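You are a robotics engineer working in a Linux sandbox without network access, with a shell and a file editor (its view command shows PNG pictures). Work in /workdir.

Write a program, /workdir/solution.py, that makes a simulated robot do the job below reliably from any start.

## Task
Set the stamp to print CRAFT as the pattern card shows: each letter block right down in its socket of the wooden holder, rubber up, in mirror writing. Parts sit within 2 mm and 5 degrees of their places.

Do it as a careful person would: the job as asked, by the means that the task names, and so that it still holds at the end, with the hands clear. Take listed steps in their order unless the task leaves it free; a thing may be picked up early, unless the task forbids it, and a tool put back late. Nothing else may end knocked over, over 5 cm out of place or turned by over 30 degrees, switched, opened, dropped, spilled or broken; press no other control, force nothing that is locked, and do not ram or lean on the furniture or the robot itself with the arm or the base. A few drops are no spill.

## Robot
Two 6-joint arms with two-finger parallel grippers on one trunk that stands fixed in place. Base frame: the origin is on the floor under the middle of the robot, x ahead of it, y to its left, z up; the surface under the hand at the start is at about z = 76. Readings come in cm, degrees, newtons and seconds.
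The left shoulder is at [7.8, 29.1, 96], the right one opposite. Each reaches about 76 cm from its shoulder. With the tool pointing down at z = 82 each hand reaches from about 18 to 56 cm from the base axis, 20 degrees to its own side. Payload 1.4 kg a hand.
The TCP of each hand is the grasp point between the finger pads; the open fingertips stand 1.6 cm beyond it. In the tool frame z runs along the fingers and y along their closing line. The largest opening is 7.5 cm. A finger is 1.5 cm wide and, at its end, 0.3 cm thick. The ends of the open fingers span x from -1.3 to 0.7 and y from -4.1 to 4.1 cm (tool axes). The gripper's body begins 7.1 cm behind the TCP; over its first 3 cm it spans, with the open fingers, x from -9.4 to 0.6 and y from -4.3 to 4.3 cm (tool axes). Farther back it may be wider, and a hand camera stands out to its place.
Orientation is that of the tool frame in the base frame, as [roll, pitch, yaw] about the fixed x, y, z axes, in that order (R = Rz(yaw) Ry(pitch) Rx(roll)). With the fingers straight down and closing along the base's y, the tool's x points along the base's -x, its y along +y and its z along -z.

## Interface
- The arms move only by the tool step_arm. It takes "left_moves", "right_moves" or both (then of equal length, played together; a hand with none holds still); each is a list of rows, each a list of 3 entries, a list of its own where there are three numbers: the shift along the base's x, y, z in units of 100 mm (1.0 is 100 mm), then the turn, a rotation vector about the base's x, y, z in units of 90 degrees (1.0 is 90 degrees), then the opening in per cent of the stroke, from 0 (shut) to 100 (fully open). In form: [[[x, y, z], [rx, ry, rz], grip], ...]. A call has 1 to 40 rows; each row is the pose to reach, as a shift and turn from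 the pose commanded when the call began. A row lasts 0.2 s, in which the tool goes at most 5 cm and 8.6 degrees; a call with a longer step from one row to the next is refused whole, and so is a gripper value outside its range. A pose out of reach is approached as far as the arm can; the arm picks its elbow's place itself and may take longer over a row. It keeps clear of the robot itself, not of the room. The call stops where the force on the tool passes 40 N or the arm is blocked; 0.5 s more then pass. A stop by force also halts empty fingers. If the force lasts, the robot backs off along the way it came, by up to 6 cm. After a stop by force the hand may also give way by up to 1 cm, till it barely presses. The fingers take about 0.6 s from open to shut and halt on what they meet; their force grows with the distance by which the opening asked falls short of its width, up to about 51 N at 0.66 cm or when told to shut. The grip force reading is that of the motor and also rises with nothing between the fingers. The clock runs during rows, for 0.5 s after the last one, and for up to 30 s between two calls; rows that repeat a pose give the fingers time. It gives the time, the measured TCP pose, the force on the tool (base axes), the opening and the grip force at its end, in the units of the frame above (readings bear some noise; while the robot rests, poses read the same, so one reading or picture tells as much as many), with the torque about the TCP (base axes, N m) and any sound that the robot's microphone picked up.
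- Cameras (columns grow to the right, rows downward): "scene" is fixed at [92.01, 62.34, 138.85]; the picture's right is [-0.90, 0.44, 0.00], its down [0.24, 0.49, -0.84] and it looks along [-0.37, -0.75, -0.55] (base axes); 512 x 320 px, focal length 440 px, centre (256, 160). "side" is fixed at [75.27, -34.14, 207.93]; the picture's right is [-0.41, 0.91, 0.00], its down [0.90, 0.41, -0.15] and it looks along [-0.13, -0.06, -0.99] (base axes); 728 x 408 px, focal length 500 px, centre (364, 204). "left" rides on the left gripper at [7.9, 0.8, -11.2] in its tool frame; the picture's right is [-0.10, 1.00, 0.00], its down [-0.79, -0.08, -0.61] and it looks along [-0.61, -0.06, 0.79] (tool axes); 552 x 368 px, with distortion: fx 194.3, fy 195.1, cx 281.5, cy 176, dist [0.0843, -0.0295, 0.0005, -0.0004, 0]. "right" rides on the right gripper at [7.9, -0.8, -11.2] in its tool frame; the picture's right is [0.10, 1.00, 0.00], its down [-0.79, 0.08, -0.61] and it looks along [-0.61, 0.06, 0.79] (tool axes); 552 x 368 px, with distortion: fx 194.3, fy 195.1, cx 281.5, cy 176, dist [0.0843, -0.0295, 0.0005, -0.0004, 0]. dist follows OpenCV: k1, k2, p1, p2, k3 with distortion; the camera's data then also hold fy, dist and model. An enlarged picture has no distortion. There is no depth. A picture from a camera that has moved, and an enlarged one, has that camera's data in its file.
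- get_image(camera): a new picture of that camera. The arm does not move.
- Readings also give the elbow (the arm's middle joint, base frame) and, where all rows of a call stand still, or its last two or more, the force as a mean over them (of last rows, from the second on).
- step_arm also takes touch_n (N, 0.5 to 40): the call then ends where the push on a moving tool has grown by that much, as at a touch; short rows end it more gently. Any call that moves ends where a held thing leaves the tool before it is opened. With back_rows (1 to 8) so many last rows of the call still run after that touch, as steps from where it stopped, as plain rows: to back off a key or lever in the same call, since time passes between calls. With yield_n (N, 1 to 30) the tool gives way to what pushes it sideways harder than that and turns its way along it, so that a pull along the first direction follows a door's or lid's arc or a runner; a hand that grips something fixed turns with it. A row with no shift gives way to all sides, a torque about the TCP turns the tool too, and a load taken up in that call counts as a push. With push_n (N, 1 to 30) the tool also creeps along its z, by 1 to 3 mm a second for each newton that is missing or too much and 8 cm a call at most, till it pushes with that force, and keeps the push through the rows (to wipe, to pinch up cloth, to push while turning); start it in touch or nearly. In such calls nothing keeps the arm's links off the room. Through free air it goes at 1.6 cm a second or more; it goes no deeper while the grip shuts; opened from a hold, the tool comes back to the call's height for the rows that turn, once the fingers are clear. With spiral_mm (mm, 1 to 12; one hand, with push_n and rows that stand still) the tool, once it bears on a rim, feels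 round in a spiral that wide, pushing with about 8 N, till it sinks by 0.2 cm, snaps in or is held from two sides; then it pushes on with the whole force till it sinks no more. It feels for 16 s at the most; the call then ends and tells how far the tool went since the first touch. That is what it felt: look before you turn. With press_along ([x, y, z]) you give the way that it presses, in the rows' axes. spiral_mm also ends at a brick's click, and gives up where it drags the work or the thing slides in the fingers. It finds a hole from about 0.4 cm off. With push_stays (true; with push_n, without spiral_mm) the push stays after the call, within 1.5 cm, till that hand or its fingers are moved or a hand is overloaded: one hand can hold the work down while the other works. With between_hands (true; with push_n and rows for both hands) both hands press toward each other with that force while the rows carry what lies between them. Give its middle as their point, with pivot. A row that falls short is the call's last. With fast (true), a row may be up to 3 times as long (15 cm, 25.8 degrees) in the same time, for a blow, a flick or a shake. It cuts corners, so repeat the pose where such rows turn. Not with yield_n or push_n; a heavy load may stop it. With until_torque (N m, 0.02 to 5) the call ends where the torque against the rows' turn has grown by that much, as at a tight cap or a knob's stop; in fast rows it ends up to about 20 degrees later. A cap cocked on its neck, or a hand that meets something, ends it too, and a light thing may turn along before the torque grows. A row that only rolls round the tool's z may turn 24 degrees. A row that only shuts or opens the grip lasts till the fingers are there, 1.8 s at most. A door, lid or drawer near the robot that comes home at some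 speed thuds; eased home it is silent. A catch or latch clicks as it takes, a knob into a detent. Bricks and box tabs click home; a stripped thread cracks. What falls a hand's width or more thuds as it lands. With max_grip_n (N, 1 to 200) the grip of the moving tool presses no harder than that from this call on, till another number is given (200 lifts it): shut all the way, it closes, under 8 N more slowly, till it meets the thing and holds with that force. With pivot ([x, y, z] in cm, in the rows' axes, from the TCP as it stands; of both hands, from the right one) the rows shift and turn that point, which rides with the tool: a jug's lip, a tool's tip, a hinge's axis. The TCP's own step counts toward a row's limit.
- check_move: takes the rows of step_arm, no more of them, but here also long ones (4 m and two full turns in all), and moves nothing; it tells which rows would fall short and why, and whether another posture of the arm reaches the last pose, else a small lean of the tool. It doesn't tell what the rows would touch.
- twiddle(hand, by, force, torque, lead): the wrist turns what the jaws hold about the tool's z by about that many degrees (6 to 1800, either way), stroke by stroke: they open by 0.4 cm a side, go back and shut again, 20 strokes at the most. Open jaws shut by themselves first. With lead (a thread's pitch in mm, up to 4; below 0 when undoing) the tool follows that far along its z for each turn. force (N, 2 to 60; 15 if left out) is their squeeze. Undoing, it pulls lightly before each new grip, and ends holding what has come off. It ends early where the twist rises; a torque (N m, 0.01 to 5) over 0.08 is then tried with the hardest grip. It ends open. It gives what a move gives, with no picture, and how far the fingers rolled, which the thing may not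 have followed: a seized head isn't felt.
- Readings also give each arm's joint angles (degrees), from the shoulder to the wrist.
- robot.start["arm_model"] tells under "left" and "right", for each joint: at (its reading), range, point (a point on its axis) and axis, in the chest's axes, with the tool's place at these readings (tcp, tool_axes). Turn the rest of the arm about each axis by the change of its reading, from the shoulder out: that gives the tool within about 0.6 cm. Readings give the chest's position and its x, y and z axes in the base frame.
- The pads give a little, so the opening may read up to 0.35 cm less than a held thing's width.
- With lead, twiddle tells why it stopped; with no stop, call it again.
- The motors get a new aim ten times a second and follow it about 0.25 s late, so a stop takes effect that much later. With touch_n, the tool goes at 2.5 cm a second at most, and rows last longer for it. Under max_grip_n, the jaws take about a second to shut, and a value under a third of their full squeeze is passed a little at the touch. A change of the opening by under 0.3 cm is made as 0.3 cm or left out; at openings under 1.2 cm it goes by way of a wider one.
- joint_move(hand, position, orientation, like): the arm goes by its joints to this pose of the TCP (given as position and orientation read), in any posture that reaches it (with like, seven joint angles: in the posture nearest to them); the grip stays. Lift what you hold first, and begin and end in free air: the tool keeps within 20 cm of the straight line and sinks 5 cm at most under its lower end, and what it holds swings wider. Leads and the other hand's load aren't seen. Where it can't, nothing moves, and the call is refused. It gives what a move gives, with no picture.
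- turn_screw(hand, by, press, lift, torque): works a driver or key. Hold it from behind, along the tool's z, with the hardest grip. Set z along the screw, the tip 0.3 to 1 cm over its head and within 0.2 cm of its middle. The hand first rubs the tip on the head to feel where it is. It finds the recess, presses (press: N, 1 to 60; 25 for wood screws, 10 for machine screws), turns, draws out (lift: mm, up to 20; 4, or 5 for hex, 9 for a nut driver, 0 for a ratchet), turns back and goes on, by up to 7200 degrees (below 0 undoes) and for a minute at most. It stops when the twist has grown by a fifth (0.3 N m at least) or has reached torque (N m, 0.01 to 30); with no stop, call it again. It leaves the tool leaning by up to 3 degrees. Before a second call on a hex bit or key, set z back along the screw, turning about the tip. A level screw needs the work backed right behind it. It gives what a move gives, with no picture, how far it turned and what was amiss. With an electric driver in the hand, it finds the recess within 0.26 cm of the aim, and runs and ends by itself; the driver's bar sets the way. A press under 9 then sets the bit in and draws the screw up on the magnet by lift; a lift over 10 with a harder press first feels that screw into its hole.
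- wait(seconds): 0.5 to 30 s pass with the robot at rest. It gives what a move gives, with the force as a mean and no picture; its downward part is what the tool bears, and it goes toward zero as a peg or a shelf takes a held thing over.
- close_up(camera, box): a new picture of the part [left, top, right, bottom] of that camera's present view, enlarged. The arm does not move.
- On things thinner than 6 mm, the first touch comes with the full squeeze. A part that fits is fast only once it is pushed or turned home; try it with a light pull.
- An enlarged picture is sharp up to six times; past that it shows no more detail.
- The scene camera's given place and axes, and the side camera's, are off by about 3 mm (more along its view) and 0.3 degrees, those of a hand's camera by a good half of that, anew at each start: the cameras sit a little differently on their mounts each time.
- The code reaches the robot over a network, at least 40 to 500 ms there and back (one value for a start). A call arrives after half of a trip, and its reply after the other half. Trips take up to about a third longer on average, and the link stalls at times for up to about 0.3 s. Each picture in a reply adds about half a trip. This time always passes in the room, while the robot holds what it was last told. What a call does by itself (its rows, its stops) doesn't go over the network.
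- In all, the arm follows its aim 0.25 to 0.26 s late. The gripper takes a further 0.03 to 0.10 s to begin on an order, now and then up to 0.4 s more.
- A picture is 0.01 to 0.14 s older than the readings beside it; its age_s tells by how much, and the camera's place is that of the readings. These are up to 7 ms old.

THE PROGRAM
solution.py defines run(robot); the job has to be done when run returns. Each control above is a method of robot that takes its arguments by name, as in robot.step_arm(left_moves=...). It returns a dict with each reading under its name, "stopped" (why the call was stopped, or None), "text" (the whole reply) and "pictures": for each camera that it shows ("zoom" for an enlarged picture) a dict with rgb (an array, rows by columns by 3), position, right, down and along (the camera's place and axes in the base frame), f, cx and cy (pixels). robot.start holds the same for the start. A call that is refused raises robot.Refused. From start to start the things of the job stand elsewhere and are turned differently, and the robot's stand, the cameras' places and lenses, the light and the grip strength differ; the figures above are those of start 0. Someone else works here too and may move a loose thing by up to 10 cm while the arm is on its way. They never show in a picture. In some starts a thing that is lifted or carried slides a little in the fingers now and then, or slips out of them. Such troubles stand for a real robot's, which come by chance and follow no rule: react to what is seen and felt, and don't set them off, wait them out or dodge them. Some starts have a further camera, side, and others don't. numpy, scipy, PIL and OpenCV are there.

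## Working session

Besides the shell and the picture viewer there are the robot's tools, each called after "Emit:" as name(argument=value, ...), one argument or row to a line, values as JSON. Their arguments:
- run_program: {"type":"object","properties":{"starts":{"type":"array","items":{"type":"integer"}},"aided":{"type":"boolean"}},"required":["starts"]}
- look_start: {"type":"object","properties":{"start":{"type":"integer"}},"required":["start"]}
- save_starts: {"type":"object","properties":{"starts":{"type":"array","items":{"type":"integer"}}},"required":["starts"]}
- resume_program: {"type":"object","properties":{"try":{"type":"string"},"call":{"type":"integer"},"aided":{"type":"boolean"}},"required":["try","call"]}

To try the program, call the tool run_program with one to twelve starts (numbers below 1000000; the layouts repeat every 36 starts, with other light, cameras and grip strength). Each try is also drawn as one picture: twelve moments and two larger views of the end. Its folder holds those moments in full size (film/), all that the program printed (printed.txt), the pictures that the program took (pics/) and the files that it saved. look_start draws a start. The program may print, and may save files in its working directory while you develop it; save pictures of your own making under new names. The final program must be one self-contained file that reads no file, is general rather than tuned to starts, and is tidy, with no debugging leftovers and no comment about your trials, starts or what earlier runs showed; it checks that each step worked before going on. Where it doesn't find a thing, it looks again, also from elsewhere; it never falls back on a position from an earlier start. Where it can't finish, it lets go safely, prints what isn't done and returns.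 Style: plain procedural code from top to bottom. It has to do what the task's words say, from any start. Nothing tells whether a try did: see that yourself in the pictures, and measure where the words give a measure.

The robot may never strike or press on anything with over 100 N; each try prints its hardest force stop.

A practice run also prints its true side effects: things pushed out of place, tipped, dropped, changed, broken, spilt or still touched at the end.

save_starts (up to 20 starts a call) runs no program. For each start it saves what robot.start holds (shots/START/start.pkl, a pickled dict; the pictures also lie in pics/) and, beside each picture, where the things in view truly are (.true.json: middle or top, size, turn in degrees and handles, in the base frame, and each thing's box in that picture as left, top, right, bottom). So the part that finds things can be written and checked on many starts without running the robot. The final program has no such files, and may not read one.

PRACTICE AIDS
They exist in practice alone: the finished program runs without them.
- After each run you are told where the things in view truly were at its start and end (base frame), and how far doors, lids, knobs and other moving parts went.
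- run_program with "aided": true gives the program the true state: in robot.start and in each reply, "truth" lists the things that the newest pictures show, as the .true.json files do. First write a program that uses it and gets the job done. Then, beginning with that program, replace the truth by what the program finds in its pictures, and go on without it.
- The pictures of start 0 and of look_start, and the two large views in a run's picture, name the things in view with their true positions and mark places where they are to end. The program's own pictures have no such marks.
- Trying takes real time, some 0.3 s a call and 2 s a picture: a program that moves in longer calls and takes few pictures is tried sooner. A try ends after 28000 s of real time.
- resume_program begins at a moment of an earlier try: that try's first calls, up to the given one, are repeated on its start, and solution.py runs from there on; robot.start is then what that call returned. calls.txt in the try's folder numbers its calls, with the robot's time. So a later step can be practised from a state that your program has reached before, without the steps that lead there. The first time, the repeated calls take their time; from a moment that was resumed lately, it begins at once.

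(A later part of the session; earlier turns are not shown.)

View /workdir/out/a.png

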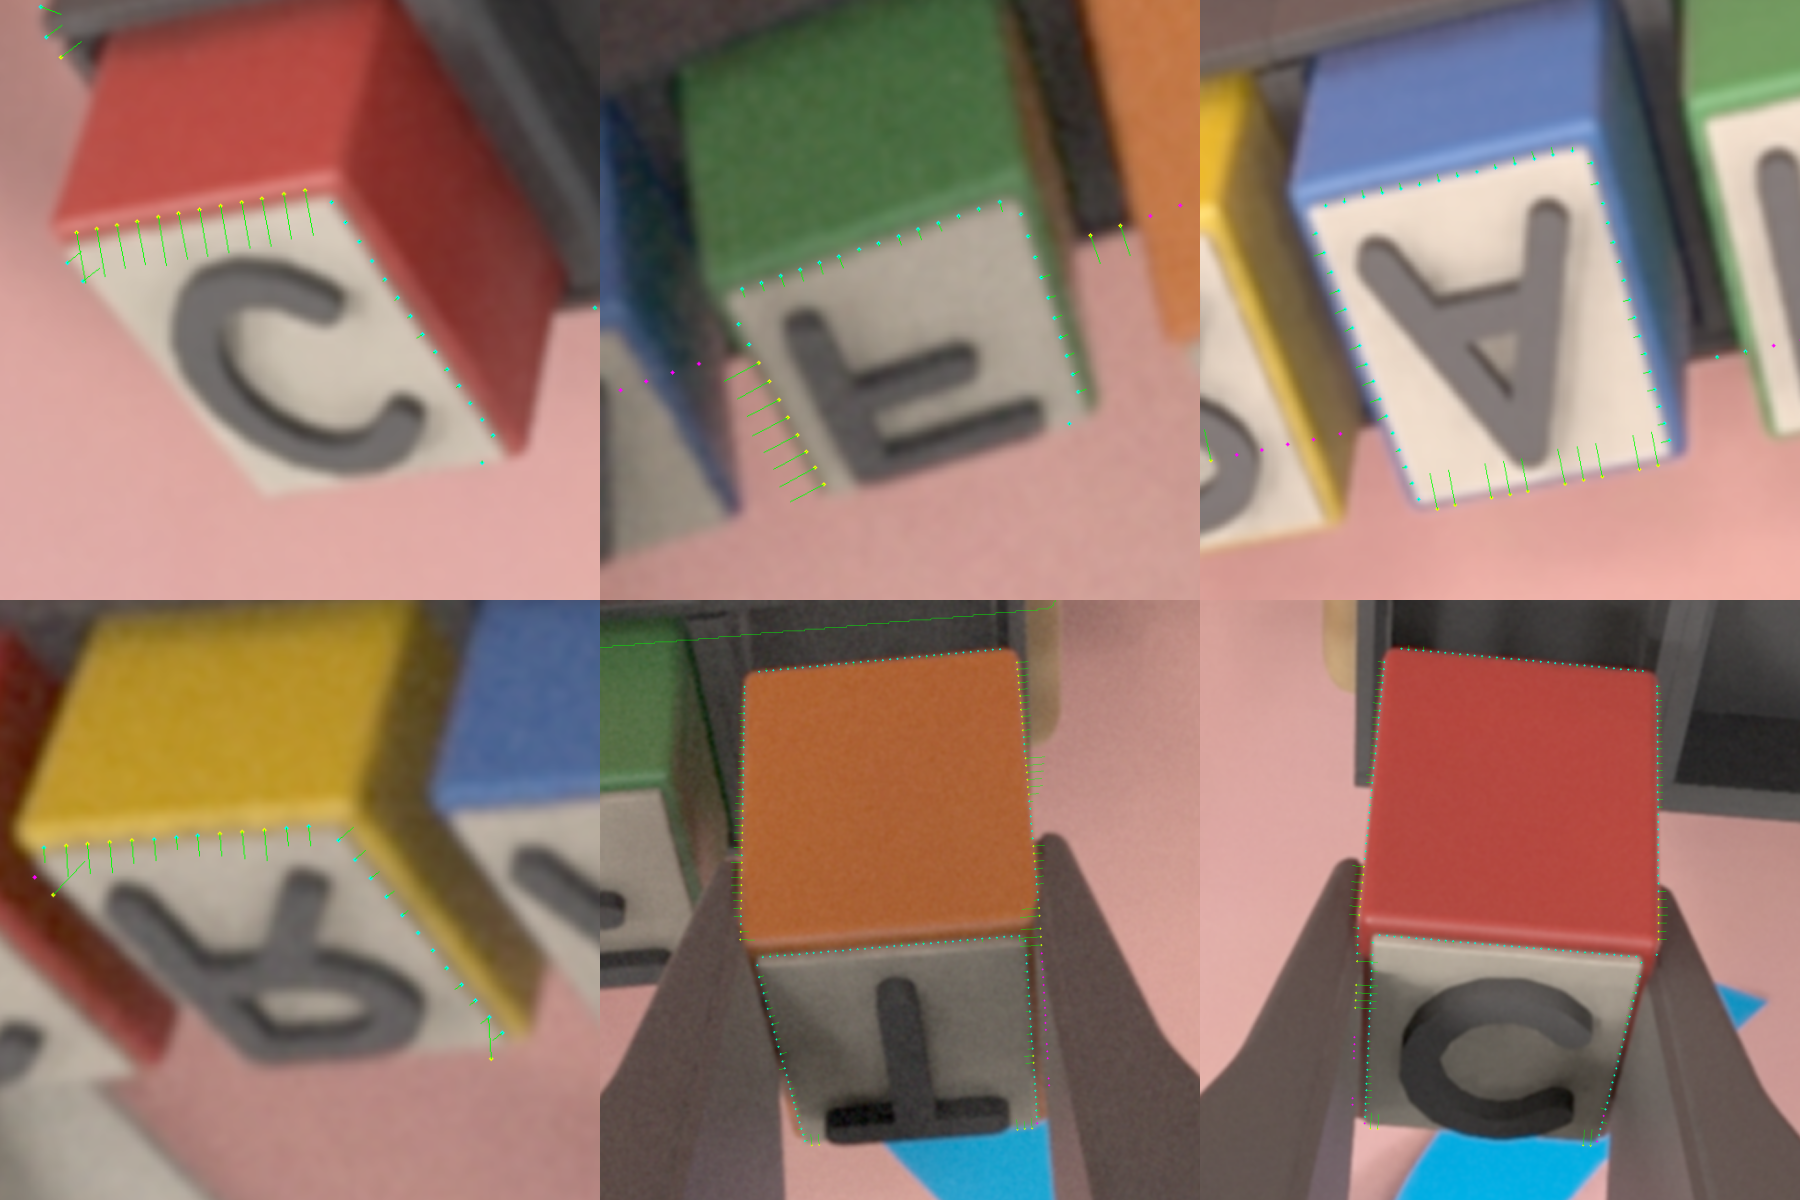

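```bash
cd /workdir && ls && wc -l src/* && cat src/00_head.py src/10_geometry.py src/15_kinematics.py
```

```text
dev
out
pics
runs
shots
solution.py
src
src_ctx3
start0
tools
   70 src/00_head.py
   75 src/10_geometry.py
   38 src/15_kinematics.py
  288 src/20_vision.py
   74 src/25_holder.py
  106 src/30_motion.py
  182 src/35_plan.py
  184 src/40_look.py
  251 src/50_handle.py
   86 src/60_main.py
 1354 total
"""Set the letter blocks C, R, A, F, T into the stamp's holder, in mirror writing.

Lengths are in cm and angles in degrees; poses are 4 x 4 matrices in the base frame. A block's
frame has x across its letter, y up along it and z out of its rubber. The holder's frame lies in
the middle of its rim, with x along the sockets and y away from the robot.
"""
import itertools

import cv2
import numpy as np
from numpy.linalg import inv, norm
from scipy.optimize import least_squares
from scipy.spatial.transform import Rotation

X, Y, Z = np.eye(3)
WORD = "CRAFT"
SPARE_LETTERS = "EP"

# The table, the blocks, the holder and the pattern card.
TABLE = 76.0
TABLE_TINT = np.float32([1.0, 0.63, 0.57])
BODY = np.array([1.1, 1.4, 1.4])
EDGE_RADIUS = 0.08
PAD = np.array([0.98, 1.28, 1.52])
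LETTER_TOP = 1.67
PITCH = 2.76
RIM = 3.1
SOCKET_DEPTH = 1.1
CARD = np.array([10.0, 4.8, 11.1])
# Measured against the table's colour: hue from, hue to, least saturation.
COLOURS = {"C": (-10, 11, 0.29), "R": (46, 92, 0.46), "A": (210, 232, 0.36), "F": (104, 150, 0.28),
           "T": (15, 43, 0.45), "E": (235, 280, 0.24), "P": (150, 200, 0.17),
           "pad": (152, 196, 0.17), "grey": (140, 240, 0.08), "wood": (35, 115, 0.16)}
# The strokes of the letters as they stand on the rubber.
GLYPHS = {
    "C": [[(-0.55, 0.58), (-0.3, 0.8), (0, 0.85), (0.3, 0.7), (0.52, 0.35), (0.57, 0), (0.52, -0.35), (0.3, -0.7),
           (0, -0.85), (-0.3, -0.8), (-0.55, -0.58)]],
    "R": [[(0.58, -0.85), (0.58, 0.85), (-0.1, 0.85), (-0.45, 0.7), (-0.58, 0.4), (-0.45, 0.1), (-0.1, -0.03),
           (0.58, -0.03)], [(-0.05, -0.05), (-0.58, -0.85)]],
    "A": [[(-0.6, -0.85), (0, 0.85), (0.6, -0.85)], [(-0.38, -0.28), (0.38, -0.28)]],
    "F": [[(0.56, -0.85), (0.56, 0.85), (-0.6, 0.85)], [(0.56, 0), (-0.33, 0)]],
    "T": [[(-0.6, 0.85), (0.6, 0.85)], [(0, 0.85), (0, -0.85)]],
    "E": [[(-0.6, -0.85), (0.56, -0.85), (0.56, 0.85), (-0.6, 0.85)], [(0.56, 0), (-0.33, 0)]],
    "P": [[(0.58, -0.85), (0.58, 0.85), (-0.1, 0.85), (-0.45, 0.7), (-0.58, 0.4), (-0.45, 0.1), (-0.1, -0.03),
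           (0.58, -0.03)]],
}

# The arms. Joints in order: swing, shoulder, elbow, wrist pitch, wrist side, roll.
BASES = {"left": np.array([6.0, 30.0, 96.0]), "right": np.array([6.0, -30.0, 96.0])}
UPPER_ARM, FOREARM, WRIST, TOOL = np.array([[0, 0, 26.4], [24.5, 0, 6], [0, 0, -7.4], [4.4, 0, 16.63]])
DOWN = np.diag([-1.0, 1.0, -1.0])
JOINT_LOW = np.array([-145, -85, -70, -175, -85, -116])
JOINT_HIGH = np.array([145, 115, 82, -3, 85, 116])
ENCODER_ERROR = np.array([0.7, 0.6, 0.8, 2.2, 1.1, 2.3])
FRICTION = np.array([0.33, 1.2, 0.85, 0.6, 0.62, 0.47])
ALL_JOINTS, WRIST_JOINTS, SHOULDER = np.array([[1, 1, 1, 1, 1, 1], [0, 0, 0, 1, 1, 1], [0, 1, 0, 0, 0, 0]])
STROKE = 7.5
FINGERTIP = np.array([0, 0, 1.8])
# Cuts through a finger: z, least x, greatest x, thickness.
FINGER = np.array([(1.6, -0.5, 0.6, 0.25), (-0.3, -2.5, 0.7, 0.55), (-1.9, -4.5, 0.7, 1.0), (-2.9, -6.5, 0.7, 1.4),
                   (-3.7, -9.4, 0.7, 1.7), (-7.1, -9.4, 0.7, 2.3)])
HOVER = 5.0
EMPTY = 1.6
READABLE = 0.5
RIGHT_DOWN = 0.17
FINGER_ROOM = 1.6
REGRASP = 3.0
TIPS = np.array([-20, -10, 0, 10, 20])


# ---------------------------------------------------------------- frames

def turn(axis, degrees):
    """Rotation matrices about an axis, for one angle or an array of them."""
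    vectors = np.multiply.outer(np.radians(degrees), np.asarray(axis, float))
    return Rotation.from_rotvec(vectors.reshape(-1, 3)).as_matrix().reshape(vectors.shape + (3,))


def frame(rotation=np.eye(3), place=(0, 0, 0)):
    """4 x 4 poses from rotations and places."""
    shape = np.broadcast_shapes(np.shape(rotation)[:-2], np.shape(place)[:-1])
    pose = np.zeros(shape + (4, 4))
    pose[..., :3, :3], pose[..., :3, 3], pose[..., 3, 3] = rotation, place, 1
    return pose


def carry(pose, points):
    """Points of a frame, given in the frame that its pose is given in."""
    return points @ np.swapaxes(pose[..., :3, :3], -1, -2) + pose[..., None, :3, 3]


def shifted(pose, shift):
    return frame(pose[..., :3, :3], pose[..., :3, 3] + shift)


def nudged(pose, steps):
    """A pose shifted by steps[:3] and turned about its own origin by steps[3:] (degrees)."""
    spin = Rotation.from_rotvec(steps[..., 3:], degrees=True).as_matrix()
    return frame(spin @ pose[..., :3, :3], pose[..., :3, 3] + steps[..., :3])


def difference(pose, origin):
    """The step that nudges origin into pose."""
    shift = pose[..., :3, 3] - origin[..., :3, 3]
    spin = Rotation.from_matrix((pose[..., :3, :3] @ np.swapaxes(origin[..., :3, :3], -1, -2)).reshape(-1, 3, 3))
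    return np.concatenate([shift, spin.as_rotvec(degrees=True).reshape(shift.shape)], -1)


def angle_between(pose, other):
    return norm(difference(pose, other)[..., 3:], axis=-1)


def squared(pose, direction):
    """The pose turned so that its axis which is nearest to a direction lies right along it."""
    axis = pose[:3, abs(direction @ pose[:3, :3]).argmax()]
    spin = np.cross(axis * np.sign(axis @ direction), direction)
    return nudged(pose, np.append(np.zeros(3), np.degrees(spin / np.sinc(np.arcsin(norm(spin)) / np.pi))))


def lattice(xs, ys, zs):
    return np.array(list(itertools.product(xs, ys, zs)), float)


def corners(half_x, half_y, low, high):
    return lattice((-half_x, half_x), (-half_y, half_y), (low, high))


def ramp(value, zero, one):
    return np.clip((value - zero) / (one - zero), 0, 1)


BODY_CORNERS = corners(BODY[0], BODY[1], -BODY[2], BODY[2])
PAD_CORNERS = corners(PAD[0], PAD[1], BODY[2], PAD[2])
LETTER_CORNERS = corners(0.75, 1.0, PAD[2], LETTER_TOP)
WALLS = corners(2.5 * PITCH, 1.68, -SOCKET_DEPTH, 0)
PLATE = corners(2.5 * PITCH, 1.83, -1.34, -SOCKET_DEPTH)
FRONT_WALL = lattice((-2.5 * PITCH, 2.5 * PITCH), (-1.83, -BODY[1]), (-RIM, 0))
# The six ways in which a block can rest, and the turns that leave its body's shape as it is.
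RESTS = np.array([turn(X, 0), turn(X, 90), turn(X, -90), turn(Y, 90), turn(Y, -90), turn(X, 180)])
TWINS = frame(np.array([turn(X, a) @ turn(Z, b) for a in (0, 90, 180, 270) for b in (0, 180)]))
# A grid on the table.
CELL, GRID = 0.5, (110, 180)
CELLS = lattice(12 + CELL * np.arange(GRID[0]), CELL * np.arange(GRID[1]) - 45, [TABLE])


# ---------------------------------------------------------------- arm kinematics

def forward(hand, joints):
    """The tool's pose for joint angles in degrees."""
    swing, shoulder, elbow, pitch, side, roll = np.moveaxis(joints, -1, 0)
    lean = turn(Y, shoulder + elbow + pitch)
    wrist = 2 * X + turn(Y, shoulder) @ UPPER_ARM + turn(Y, shoulder + elbow) @ FOREARM + lean @ WRIST
    rotation = turn(Z, swing) @ lean @ turn(X, side) @ turn(Z, roll) @ DOWN
    return frame(rotation, BASES[hand] + (turn(Z, swing) @ wrist[..., None])[..., 0] + rotation @ TOOL)


def inverse(hand, pose):
    """The joint angles for a pose of the tool; beyond reach, those of the stretched arm."""
    wrist = pose[..., :3, 3] - pose[..., :3, :3] @ TOOL - BASES[hand]
    swing = np.arctan2(wrist[..., 1], wrist[..., 0])
    rest = turn(Z, -np.degrees(swing)) @ pose[..., :3, :3] @ DOWN
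    lean = np.arctan2(rest[..., 0, 2], rest[..., 2, 2])
    out = np.hypot(wrist[..., 0], wrist[..., 1]) - 2 - WRIST[2] * np.sin(lean)
    up = wrist[..., 2] - WRIST[2] * np.cos(lean)
    upper, fore = norm(UPPER_ARM), norm(FOREARM)
    bend = np.arccos(np.clip((out ** 2 + up ** 2 - upper ** 2 - fore ** 2) / (2 * upper * fore), -1, 1))
    shoulder = np.arctan2(out, up) - np.arctan2(fore * np.sin(bend), upper + fore * np.cos(bend))
    elbow = bend - np.arctan2(FOREARM[0], FOREARM[2])
    return np.degrees(np.stack([swing, shoulder, elbow, lean - shoulder - elbow,
                                np.arcsin(np.clip(-rest[..., 1, 2], -1, 1)),
                                np.arctan2(rest[..., 1, 0], rest[..., 1, 1])], -1))


def leeway(joints):
    """Degrees left to the nearest joint limit."""
    return np.minimum(joints - JOINT_LOW, JOINT_HIGH - joints).min(-1)


def pointing(place, heading, lean=0.0):
    """A tool pose with the fingers down, leaning out toward a heading, the camera behind them."""
    return frame(turn(Z, heading) @ turn(Y, -np.asarray(lean)) @ DOWN, place)
```

```bash
cd /workdir && cat src/20_vision.py src/25_holder.py
```

```text
# ---------------------------------------------------------------- pictures

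def table_colour(rgb):
    """The colour in which a camera sees the table, scaled to a red of 1."""
    hue, saturation, value = cv2.split(cv2.cvtColor(np.float32(rgb) / 255, cv2.COLOR_RGB2HSV))
    colour = np.median(rgb[(abs(hue - 180) > 160) & (abs(saturation - 0.41) < 0.19) & (value > 0.3)], 0)
    return colour / colour[0]


def make_view(picture, camera, table):
    """An undistorted picture with its camera's pose, and its colours measured against the table's."""
    rgb = cv2.GaussianBlur(np.float32(picture["rgb"] / table / 255), (0, 0), 0.7)
    smooth = cv2.GaussianBlur(rgb, (0, 0), 0.7)
    hue, saturation, _ = cv2.split(cv2.cvtColor(smooth, cv2.COLOR_RGB2HSV))
    return {"rgb": rgb * TABLE_TINT, "hue": (hue + 30) % 360 - 30, "saturation": saturation,
            "value": (smooth * TABLE_TINT).max(2), "hidden": np.zeros(hue.shape, np.uint8), "camera": camera,
            "f": picture["f"], "centre": np.array([picture["cx"], picture["cy"]]) - 0.5}


def project(view, points):
    local = carry(inv(view["camera"]), points)
    return local[..., :2] / np.maximum(local[..., 2:], 0.1) * view["f"] + view["centre"]


def on_level(view, pixels, height):
    """Where the rays through these pixels meet the level plane at that height."""
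    flat = (np.asarray(pixels) - view["centre"]) / view["f"]
    rays = np.concatenate([flat, np.ones_like(flat[..., :1])], -1) @ view["camera"][:3, :3].T
    eye = view["camera"][:3, 3]
    return eye + rays * ((height - eye[2]) / np.minimum(rays[..., 2:], -0.02))


def sample(image, pixels, outside=0.0):
    flat = np.float32(pixels).reshape(-1, pixels.shape[-2], 2)
    values = cv2.remap(np.float32(image), flat, None, cv2.INTER_LINEAR, borderValue=(outside,) * 3)
    return values.reshape(pixels.shape[:-1] + image.shape[2:])


def cover(view, solids, margin):
    """Mask of what convex solids, each given by its corners, cover in a view."""
    mask = np.zeros(view["hue"].shape, np.uint8)
    for points in solids:
        hull = cv2.convexHull(np.int32(np.round(project(view, points))))
        cv2.fillConvexPoly(mask, hull, 1)
        cv2.polylines(mask, [hull], True, 1, 2 * margin + 1)
    return mask


def coloured(view, name):
    """How much each pixel has one of the named colours, from 0 to 1."""
    low, high, least = COLOURS[name]
    return (ramp(view["hue"], low - 2, low + 2) * ramp(view["hue"], high + 2, high - 2)
            * ramp(view["saturation"], least - 0.05, least + 0.05) * ramp(view["value"], 0.03, 0.07))


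def dark(view):
    """How much each pixel looks like a rubber letter."""
    level = np.percentile(view["value"], 85)
    return ramp(view["value"], 0.6 * level, 0.42 * level) * coloured(view, "grey") * ramp(view["saturation"], 0.6, 0.5)


def black(view):
    """How much each pixel looks like the holder's sockets, whose outer walls take on the table's tint."""
    level = np.percentile(view["value"], 85)
    return np.maximum(dark(view), ramp(view["value"], 0.38 * level, 0.28 * level) * (1 - coloured(view, "wood")))


# ---------------------------------------------------------------- fitting outlines

def outline(view, points, radius):
    """Points along the outline of a convex solid: in space, in the picture, and their outward normals."""
    pixels = project(view, points)
    hull = cv2.convexHull(np.float32(pixels), returnPoints=False).ravel()
    places, normals = [], []
    for a, b in zip(hull, np.roll(hull, -1)):
        along = pixels[b] - pixels[a]
        length = norm(along)
        for share in np.linspace(3, length - 3, int(np.clip(length / 4, 0, 60))) / length:
            places.append(points[a] + share * (points[b] - points[a]))
            normals.append([along[1] / length, -along[0] / length])
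    places, normals = np.reshape(places, (-1, 3)), np.reshape(normals, (-1, 2))
    depth = (places - view["camera"][:3, 3]) @ view["camera"][:3, 2]
    return places, project(view, places) + normals * (radius * view["f"] / depth)[:, None], normals


def edge_offsets(view, inside, pixels, normals, reach):
    """How far along each normal the part's edge lies, and whether one is there."""
    offsets = np.arange(-reach - 3, reach + 3.1, 0.5)
    line = pixels[:, None] + offsets[:, None] * normals[:, None]
    aside = normals[:, None, ::-1] * [1.2, -1.2]
    rgb = sum(sample(view["rgb"], line + k * aside) for k in (-1, 0, 1))
    member = sum(sample(inside, line + k * aside) for k in (-1, 0, 1)) / 3
    slope = norm(rgb[:, 7:-5] - rgb[:, 5:-7], axis=2)
    within, beyond = member[:, 1:-11], member[:, 11:-1]
    merit = slope * within * (1.15 - beyond)
    best = merit.argmax(1)[:, None]
    weight = slope ** 3 * (abs(np.arange(slope.shape[1]) - best) <= 2) + 1e-12
    found = (np.take_along_axis(merit, best, 1) > 0.03) & (np.take_along_axis(within, best, 1) > 0.5)
    seen = ((line[:, [0, -1]] > 1) & (line[:, [0, -1]] < np.array(inside.shape[::-1]) - 2)).all((1, 2))
    return (weight * offsets[6:-6]).sum(1) / weight.sum(1), found[:, 0], seen


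def fit_outline(view, pose, parts, spread, reach):
    """Refine a pose until the outlines of its parts lie on the picture's edges.

    A part is (corners, edge radius, map of its colour, corners of what covers it). Returns the pose
    and the share of the visible outline that found its edge, in the direction where that is least.
    """
    prior, share = pose, 0.0
    slack = max(1, 0.04 * view["f"] / norm(pose[:3, 3] - view["camera"][:3, 3]))
    for reach in np.ceil(np.maximum(reach * np.array([1, 1, 0.6, 0.4, 0.2, 0, 0]), 2)):
        slopes, gaps, sides, total = [], [], [], np.eye(2)
        for points, radius, inside, covers in parts:
            places, pixels, normals = outline(view, carry(pose, points), radius)
            if len(places) == 0:
                continue
            gap, found, seen = edge_offsets(view, inside, pixels, normals, reach)
            seen &= sample(view["hidden"] | cover(view, [carry(pose, c) for c in covers], 2), pixels) < 0.5
            total += normals[seen].T @ normals[seen]
            moved = carry(nudged(pose, np.eye(6) * 0.01) @ inv(pose), places)
            slope = ((project(view, moved) - project(view, places)) * normals).sum(2).T / 0.01
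            slopes.append(slope[found & seen])
            gaps.append(gap[found & seen])
            sides.append(normals[found & seen])
        if sum(map(len, gaps)) < 12:
            return pose, 0.0
        slopes, gaps = np.vstack(slopes), np.concatenate(gaps)
        stiffness, step = np.diag(1 / np.square(spread)), np.zeros(6)
        for width in reach * np.array([1, 0.6, 0.4, 0.3]):
            weighted = slopes.T / (1 + ((gaps - slopes @ step) / width) ** 2) ** 2 / reach
            step = np.linalg.solve(weighted @ slopes + stiffness,
                                   weighted @ gaps + stiffness @ difference(prior, pose))
        pose = nudged(pose, step)
        met = np.vstack(sides)[abs(gaps - slopes @ step) < slack]
        share = np.linalg.eigvals(inv(total) @ met.T @ met).real.min()
    return pose, share


# ---------------------------------------------------------------- blocks

def window(view, place, size):
    """A small square view, 96 pixels and that many cm wide, round a place."""
    scale = 96 / (size * view["f"] / norm(place - view["camera"][:3, 3]))
    shift = 47.5 - scale * project(view, place[None])[0]
    warp = np.array([[scale, 0, shift[0]], [0, scale, shift[1]]])
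    small = {key: cv2.warpAffine(view[key], warp, (96, 96), flags=cv2.INTER_NEAREST, borderValue=border)
             for key, border in (("hue", 0), ("saturation", 0), ("value", 0), ("hidden", 1))}
    return {**small, "camera": view["camera"], "f": view["f"] * scale, "centre": view["centre"] * scale + shift}


def letter_strokes(letter):
    """The corners of each straight stroke of a raised letter."""
    strokes = []
    for line in GLYPHS[letter]:
        for a, b in zip(line, line[1:]):
            box = corners(norm(np.subtract(b, a)) / 2 + 0.1, 0.16, PAD[2], LETTER_TOP)
            heading = np.degrees(np.arctan2(b[1] - a[1], b[0] - a[0]))
            strokes.append(carry(frame(turn(Z, heading), [(a[0] + b[0]) / 2, (a[1] + b[1]) / 2, 0]), box))
    return strokes


def paint_block(view, poses, strokes):
    """For each pose a picture of the block: 1 for its body, 2 for its pad, 3 for its letter."""
    solids = np.array([BODY_CORNERS * 0.98, PAD_CORNERS] + strokes)
    pixels = np.int32(16 * project(view, carry(poses, solids.reshape(-1, 3)))).reshape(len(poses), -1, 8, 2)
    facing = carry(inv(poses), view["camera"][None, :3, 3])[:, 0, 2] > BODY[2]
    labels = np.zeros((len(poses),) + view["hue"].shape, np.uint8)
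    for label, shapes, front in zip(labels, pixels, facing):
        for i in range(len(solids))[::1 if front else -1]:
            cv2.fillConvexPoly(label, cv2.convexHull(shapes[i]), min(i + 1, 3), cv2.LINE_8, 4)
    return labels


def block_scores(view, maps, poses, strokes=()):
    """How much of the picture a block in each pose explains."""
    labels = paint_block(view, poses, list(strokes)).reshape(len(poses), -1)
    return sum((labels == kind + 1) @ fitness.ravel() for kind, fitness in enumerate(maps))


def letter_match(view, letter, pose):
    """Correlation between the pad's brightness and the letter, or 0 where the pad can't be seen."""
    label = paint_block(view, pose[None], letter_strokes(letter))[0] * (view["hidden"] == 0)
    face = cv2.erode(np.uint8(label >= 2), np.ones((3, 3))) > 0
    if (label[face] == 2).sum() < 20 or (label[face] == 3).sum() < 20:
        return 0.0
    light = cv2.morphologyEx(view["value"], cv2.MORPH_CLOSE, np.ones((11, 11))) + 0.01
    return float(np.corrcoef((view["value"] / light)[face], label[face] == 2)[0, 1])


def block_parts(view, letter, pose):
    """The parts of a block whose outlines can be seen."""
    body = BODY_CORNERS - EDGE_RADIUS * np.sign(BODY_CORNERS)
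    eye = carry(inv(pose), view["camera"][None, :3, 3])[0]
    covers = [PAD_CORNERS * [1.06, 1.05, 1], LETTER_CORNERS] if eye[2] > BODY[2] else []
    parts = [(body, EDGE_RADIUS, coloured(view, letter), covers)]
    if eye[2] - PAD[2] > 0.15 * norm(eye):
        parts.append(pad_part(view, np.eye(4)))
    return parts


def pad_part(view, place):
    return carry(place, PAD_CORNERS), 0, coloured(view, "pad"), [carry(place, LETTER_CORNERS)]


def search(score_of, poses, spread, keep):
    """The best poses after a random local search round the most promising of these."""
    dice = np.random.default_rng(0)
    poses = poses[np.argsort(-score_of(poses))[:keep]]
    for width in (1, 1, 0.8, 0.6, 0.5, 0.4, 0.3, 0.2):
        steps = dice.normal(size=(len(poses) * 25, 6)) * spread * width
        steps[::25] = 0
        tries = nudged(np.repeat(poses, 25, 0), steps)
        scores = score_of(tries).reshape(-1, 25)
        poses = tries.reshape(-1, 25, 4, 4)[np.arange(len(poses)), scores.argmax(1)]
        poses = poses[np.argsort(-scores.max(1))[:max(4, int(0.8 * len(poses)))]]
    return poses


def fit_block(view, letter, guesses, expected=None):
    """The block's pose in a view, starting from guesses, with measures of how sure it is.

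    Where the picture doesn't tell on which side the rubber is, the expected pose decides.
    """
    middle = np.median(guesses[:, :3, 3], 0)
    small = window(view, middle, 7.5)
    rubber, pale = dark(small), coloured(small, "pad")
    maps = [np.float32((fitness - 0.5) * (1 - small["hidden"]) * 2 * (7.5 / 96) ** 2)
            for fitness in (coloured(small, letter) * (1 - rubber), np.maximum(pale, 0.6 * rubber),
                            np.maximum(0.8 * pale, rubber))]
    reach = 0.25 * view["f"] / norm(middle - view["camera"][:3, 3])
    fits = []
    for pose in search(lambda poses: block_scores(small, maps, poses), guesses, [0.15, 0.15, 0.4, 5, 5, 5], 14):
        for _ in range(2):
            pose, share = fit_outline(view, pose, block_parts(view, letter, pose), [1, 1, 1, 10, 10, 10], reach)
            twins = pose @ TWINS
            matches = np.array([letter_match(small, letter, twin) for twin in twins])
            likely = expected is not None and angle_between(twins, expected) < 45
            scores = block_scores(small, maps, twins, letter_strokes(letter)) + 0.4 * likely
            faces = scores.reshape(4, 2).max(1)
            face = faces.argmax()
            best = 2 * face + (matches + 0.1 * likely)[2 * face:2 * face + 2].argmax()
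            pose = twins[best]
            if face == 0:
                break
        fits.append({"pose": pose, "share": share, "merit": scores[best] + 3 * share + 2 * matches[best],
                     "sure": faces[face] - np.sort(faces)[-2], "match": matches[best], "score": scores[best]})
    return max(fits, key=lambda fit: fit["merit"])


def resting_poses(view, middle):
    """Every way in which a block can rest with its coloured sides centred on that pixel."""
    place = on_level(view, middle, TABLE + 1.8)
    poses = frame(turn(Z, np.arange(0, 180, 10))[:, None] @ RESTS, place).reshape(-1, 4, 4)
    small = window(view, place, 7.5)
    centres = np.array([np.argwhere(label == 1).mean(0)[::-1] for label in paint_block(small, poses, [])])
    return shifted(poses, place - on_level(small, centres, TABLE + 1.8))


def patches(view, letter):
    """The middles of the patches of a block's colour that are about as large as a block."""
    mask = (coloured(view, letter) > 0.5) & (view["hidden"] == 0)
    _, _, stats, middles = cv2.connectedComponentsWithStats(np.uint8(mask))
    places = on_level(view, middles, TABLE + 1.8)
    scale = (places - view["camera"][:3, 3]) @ view["camera"][:3, 2] / view["f"]
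    areas = stats[:, cv2.CC_STAT_AREA] * scale ** 2
    likely = (areas > 0.6) & (areas < 40) & (stats[:, 2:4].max(1) * scale < 9) & on_table(places)
    return [middles[i] for i in np.argsort(-areas) if i > 0 and likely[i]]


def on_table(places):
    return (abs(places[..., :2] - [48, 0]) < [32, 48]).all(-1)


def find_block(view, letter, expected=None):
    """The best fit of a letter's block anywhere in a close view, or None."""
    fits = [fit_block(view, letter, resting_poses(view, middle), expected) for middle in patches(view, letter)[:3]]
    fits = [fit for fit in fits if fit["share"] + 0.3 * fit["match"] > 0.55 and fit["score"] > 3.5]
    return max(fits, key=lambda fit: fit["merit"], default=None)


def levelled(view, letter, pose):
    """The pose refitted with one face level, if it is nearly so."""
    level = squared(pose, Z)
    if angle_between(level, pose) > 8:
        return pose
    return fit_outline(view, level, block_parts(view, letter, level), [1, 1, 1, 0.1, 0.1, 10], 4)[0]


# ---------------------------------------------------------------- holder and card

def socket(letter):
    """The pose, in the holder's frame, of a letter's block when it is right down."""
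    return frame(place=[(2 - WORD.index(letter)) * PITCH, 0, BODY[2] - SOCKET_DEPTH])


def agreement(view, marks):
    """A score for poses of a thing, from groups of its points, each with a map of what should be seen there."""
    marks = [(fitness * (1 - view["hidden"]), points) for fitness, points in marks]
    return lambda poses: sum(sample(fitness, project(view, carry(poses, points))).mean(1) for fitness, points in marks)


def holder_score(view, seated):
    along = np.linspace(-2.35, 2.35, 15) * PITCH
    walls = black(view)
    inside = np.maximum.reduce([walls] + [coloured(view, name) for name in seated + ["pad"] * bool(seated)])
    marks = [(0.8 * (inside - 0.5), lattice(along, (-1.3, 0, 1.3), [0])),
             (0.4 * (walls - 0.5), lattice(along, [-1.6], [-0.5])),
             (0.4 * (0.5 - walls), lattice((-8.1, 8.1), np.linspace(-1.5, 1.5, 8), [0])),
             (0.4 * (0.5 - walls), lattice(along, (-2.9, 2.9), [-1.3]))]
    marks += [(0.3 * (coloured(view, letter) - 0.3), carry(socket(letter), lattice((-0.6, 0.6), [-1.4], (0.2, 0.9))))
              for letter in seated]
    return agreement(view, marks)


def holder_parts(view, seated):
    """The holder's black parts, each covered by the other and by the seated blocks, and the pads of those."""
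    blocks = [carry(socket(letter), corners(BODY[0], BODY[1], SOCKET_DEPTH - BODY[2], LETTER_TOP)) for letter in seated]
    walls, inset = black(view), [0.99, 0.97, 1]
    pads = [pad_part(view, socket(letter)) for letter in seated]
    return [(WALLS, 0, walls, blocks + [PLATE * inset]), (PLATE, 0, walls, blocks + [WALLS * inset])] + pads


def fit_holder(view, guesses, seated):
    """The holder's pose in a view, starting from guesses, or None."""
    if len(guesses) == 0:
        return None
    score_of, parts, fits = holder_score(view, seated), holder_parts(view, seated), []
    best = search(score_of, guesses, [0.4, 0.4, 0.4, 0.5, 0.5, 3], 8)[:3]
    for pose in [*best, *best[0] @ frame(place=np.outer([-0.7, 0.7], X))]:
        for reach in np.array([0.5, 0.25]) * view["f"] / norm(pose[:3, 3] - view["camera"][:3, 3]):
            pose, share = fit_outline(view, pose, parts, [2, 2, 2, 3, 3, 10], reach)
        fits.append((share, pose))
    share, pose = max(fits, key=lambda fit: fit[0] + score_of(fit[1][None])[0])
    print("   holder share %.2f score %.2f" % (share, score_of(pose[None])[0]), np.round([f[0] for f in fits], 2))  # DEBUG
    return pose if share > 0.45 and score_of(pose[None])[0] > 0.45 else None


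def holder_guesses(view):
    """Poses of the holder on each dark patch of a view."""
    places = on_level(view, np.argwhere((black(view) > 0.5) & (view["hidden"] == 0))[:, ::-1], TABLE + RIM - 0.5)
    places = np.unique(np.round(places[on_table(places), :2] / 0.8), axis=0) * 0.8
    places = np.column_stack([places, np.full(len(places), TABLE + RIM)])[::len(places) // 800 + 1]
    return frame(turn(Z, np.arange(-175, 0, 7))[:, None], places).reshape(-1, 4, 4)


def find_card(view):
    """The pose of the middle of the card's foot in a wide view, or None."""
    def face(across, shares):
        return np.array([(x, (share - 1) * CARD[1], share * CARD[2]) for x in across for share in shares])

    pale = coloured(view, "pad") * (1 - dark(view))
    marks = [(pale - 0.5, np.vstack([face(np.linspace(-9, 9, 10), (0.04, 0.34)), face((-9.5, 9.5), (0.2, 0.5, 0.7, 0.9))])),
             (0.5 - pale, np.vstack([face((-11, 11), (0.05, 0.3, 0.6, 0.9)), face(np.linspace(-9, 9, 7), [-0.1])]))]
    marks += [(0.3 * cv2.dilate(coloured(view, letter), np.ones((5, 5))),
               face((2 - i) * 3.45 + np.array([-1.2, 1.2]), (0.5, 0.6, 0.7))) for i, letter in enumerate(WORD)]
    score_of = agreement(view, marks)
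    places = lattice(np.arange(26, 70, 2), np.arange(-60, 60, 2), [TABLE])
    guesses = frame(turn(Z, np.arange(-140, -35, 10))[:, None], places).reshape(-1, 4, 4)
    poses = search(score_of, guesses, [1, 1, 0, 0, 0, 4], 10)
    return poses[0] if score_of(poses[:1])[0] > 1.1 else None
```

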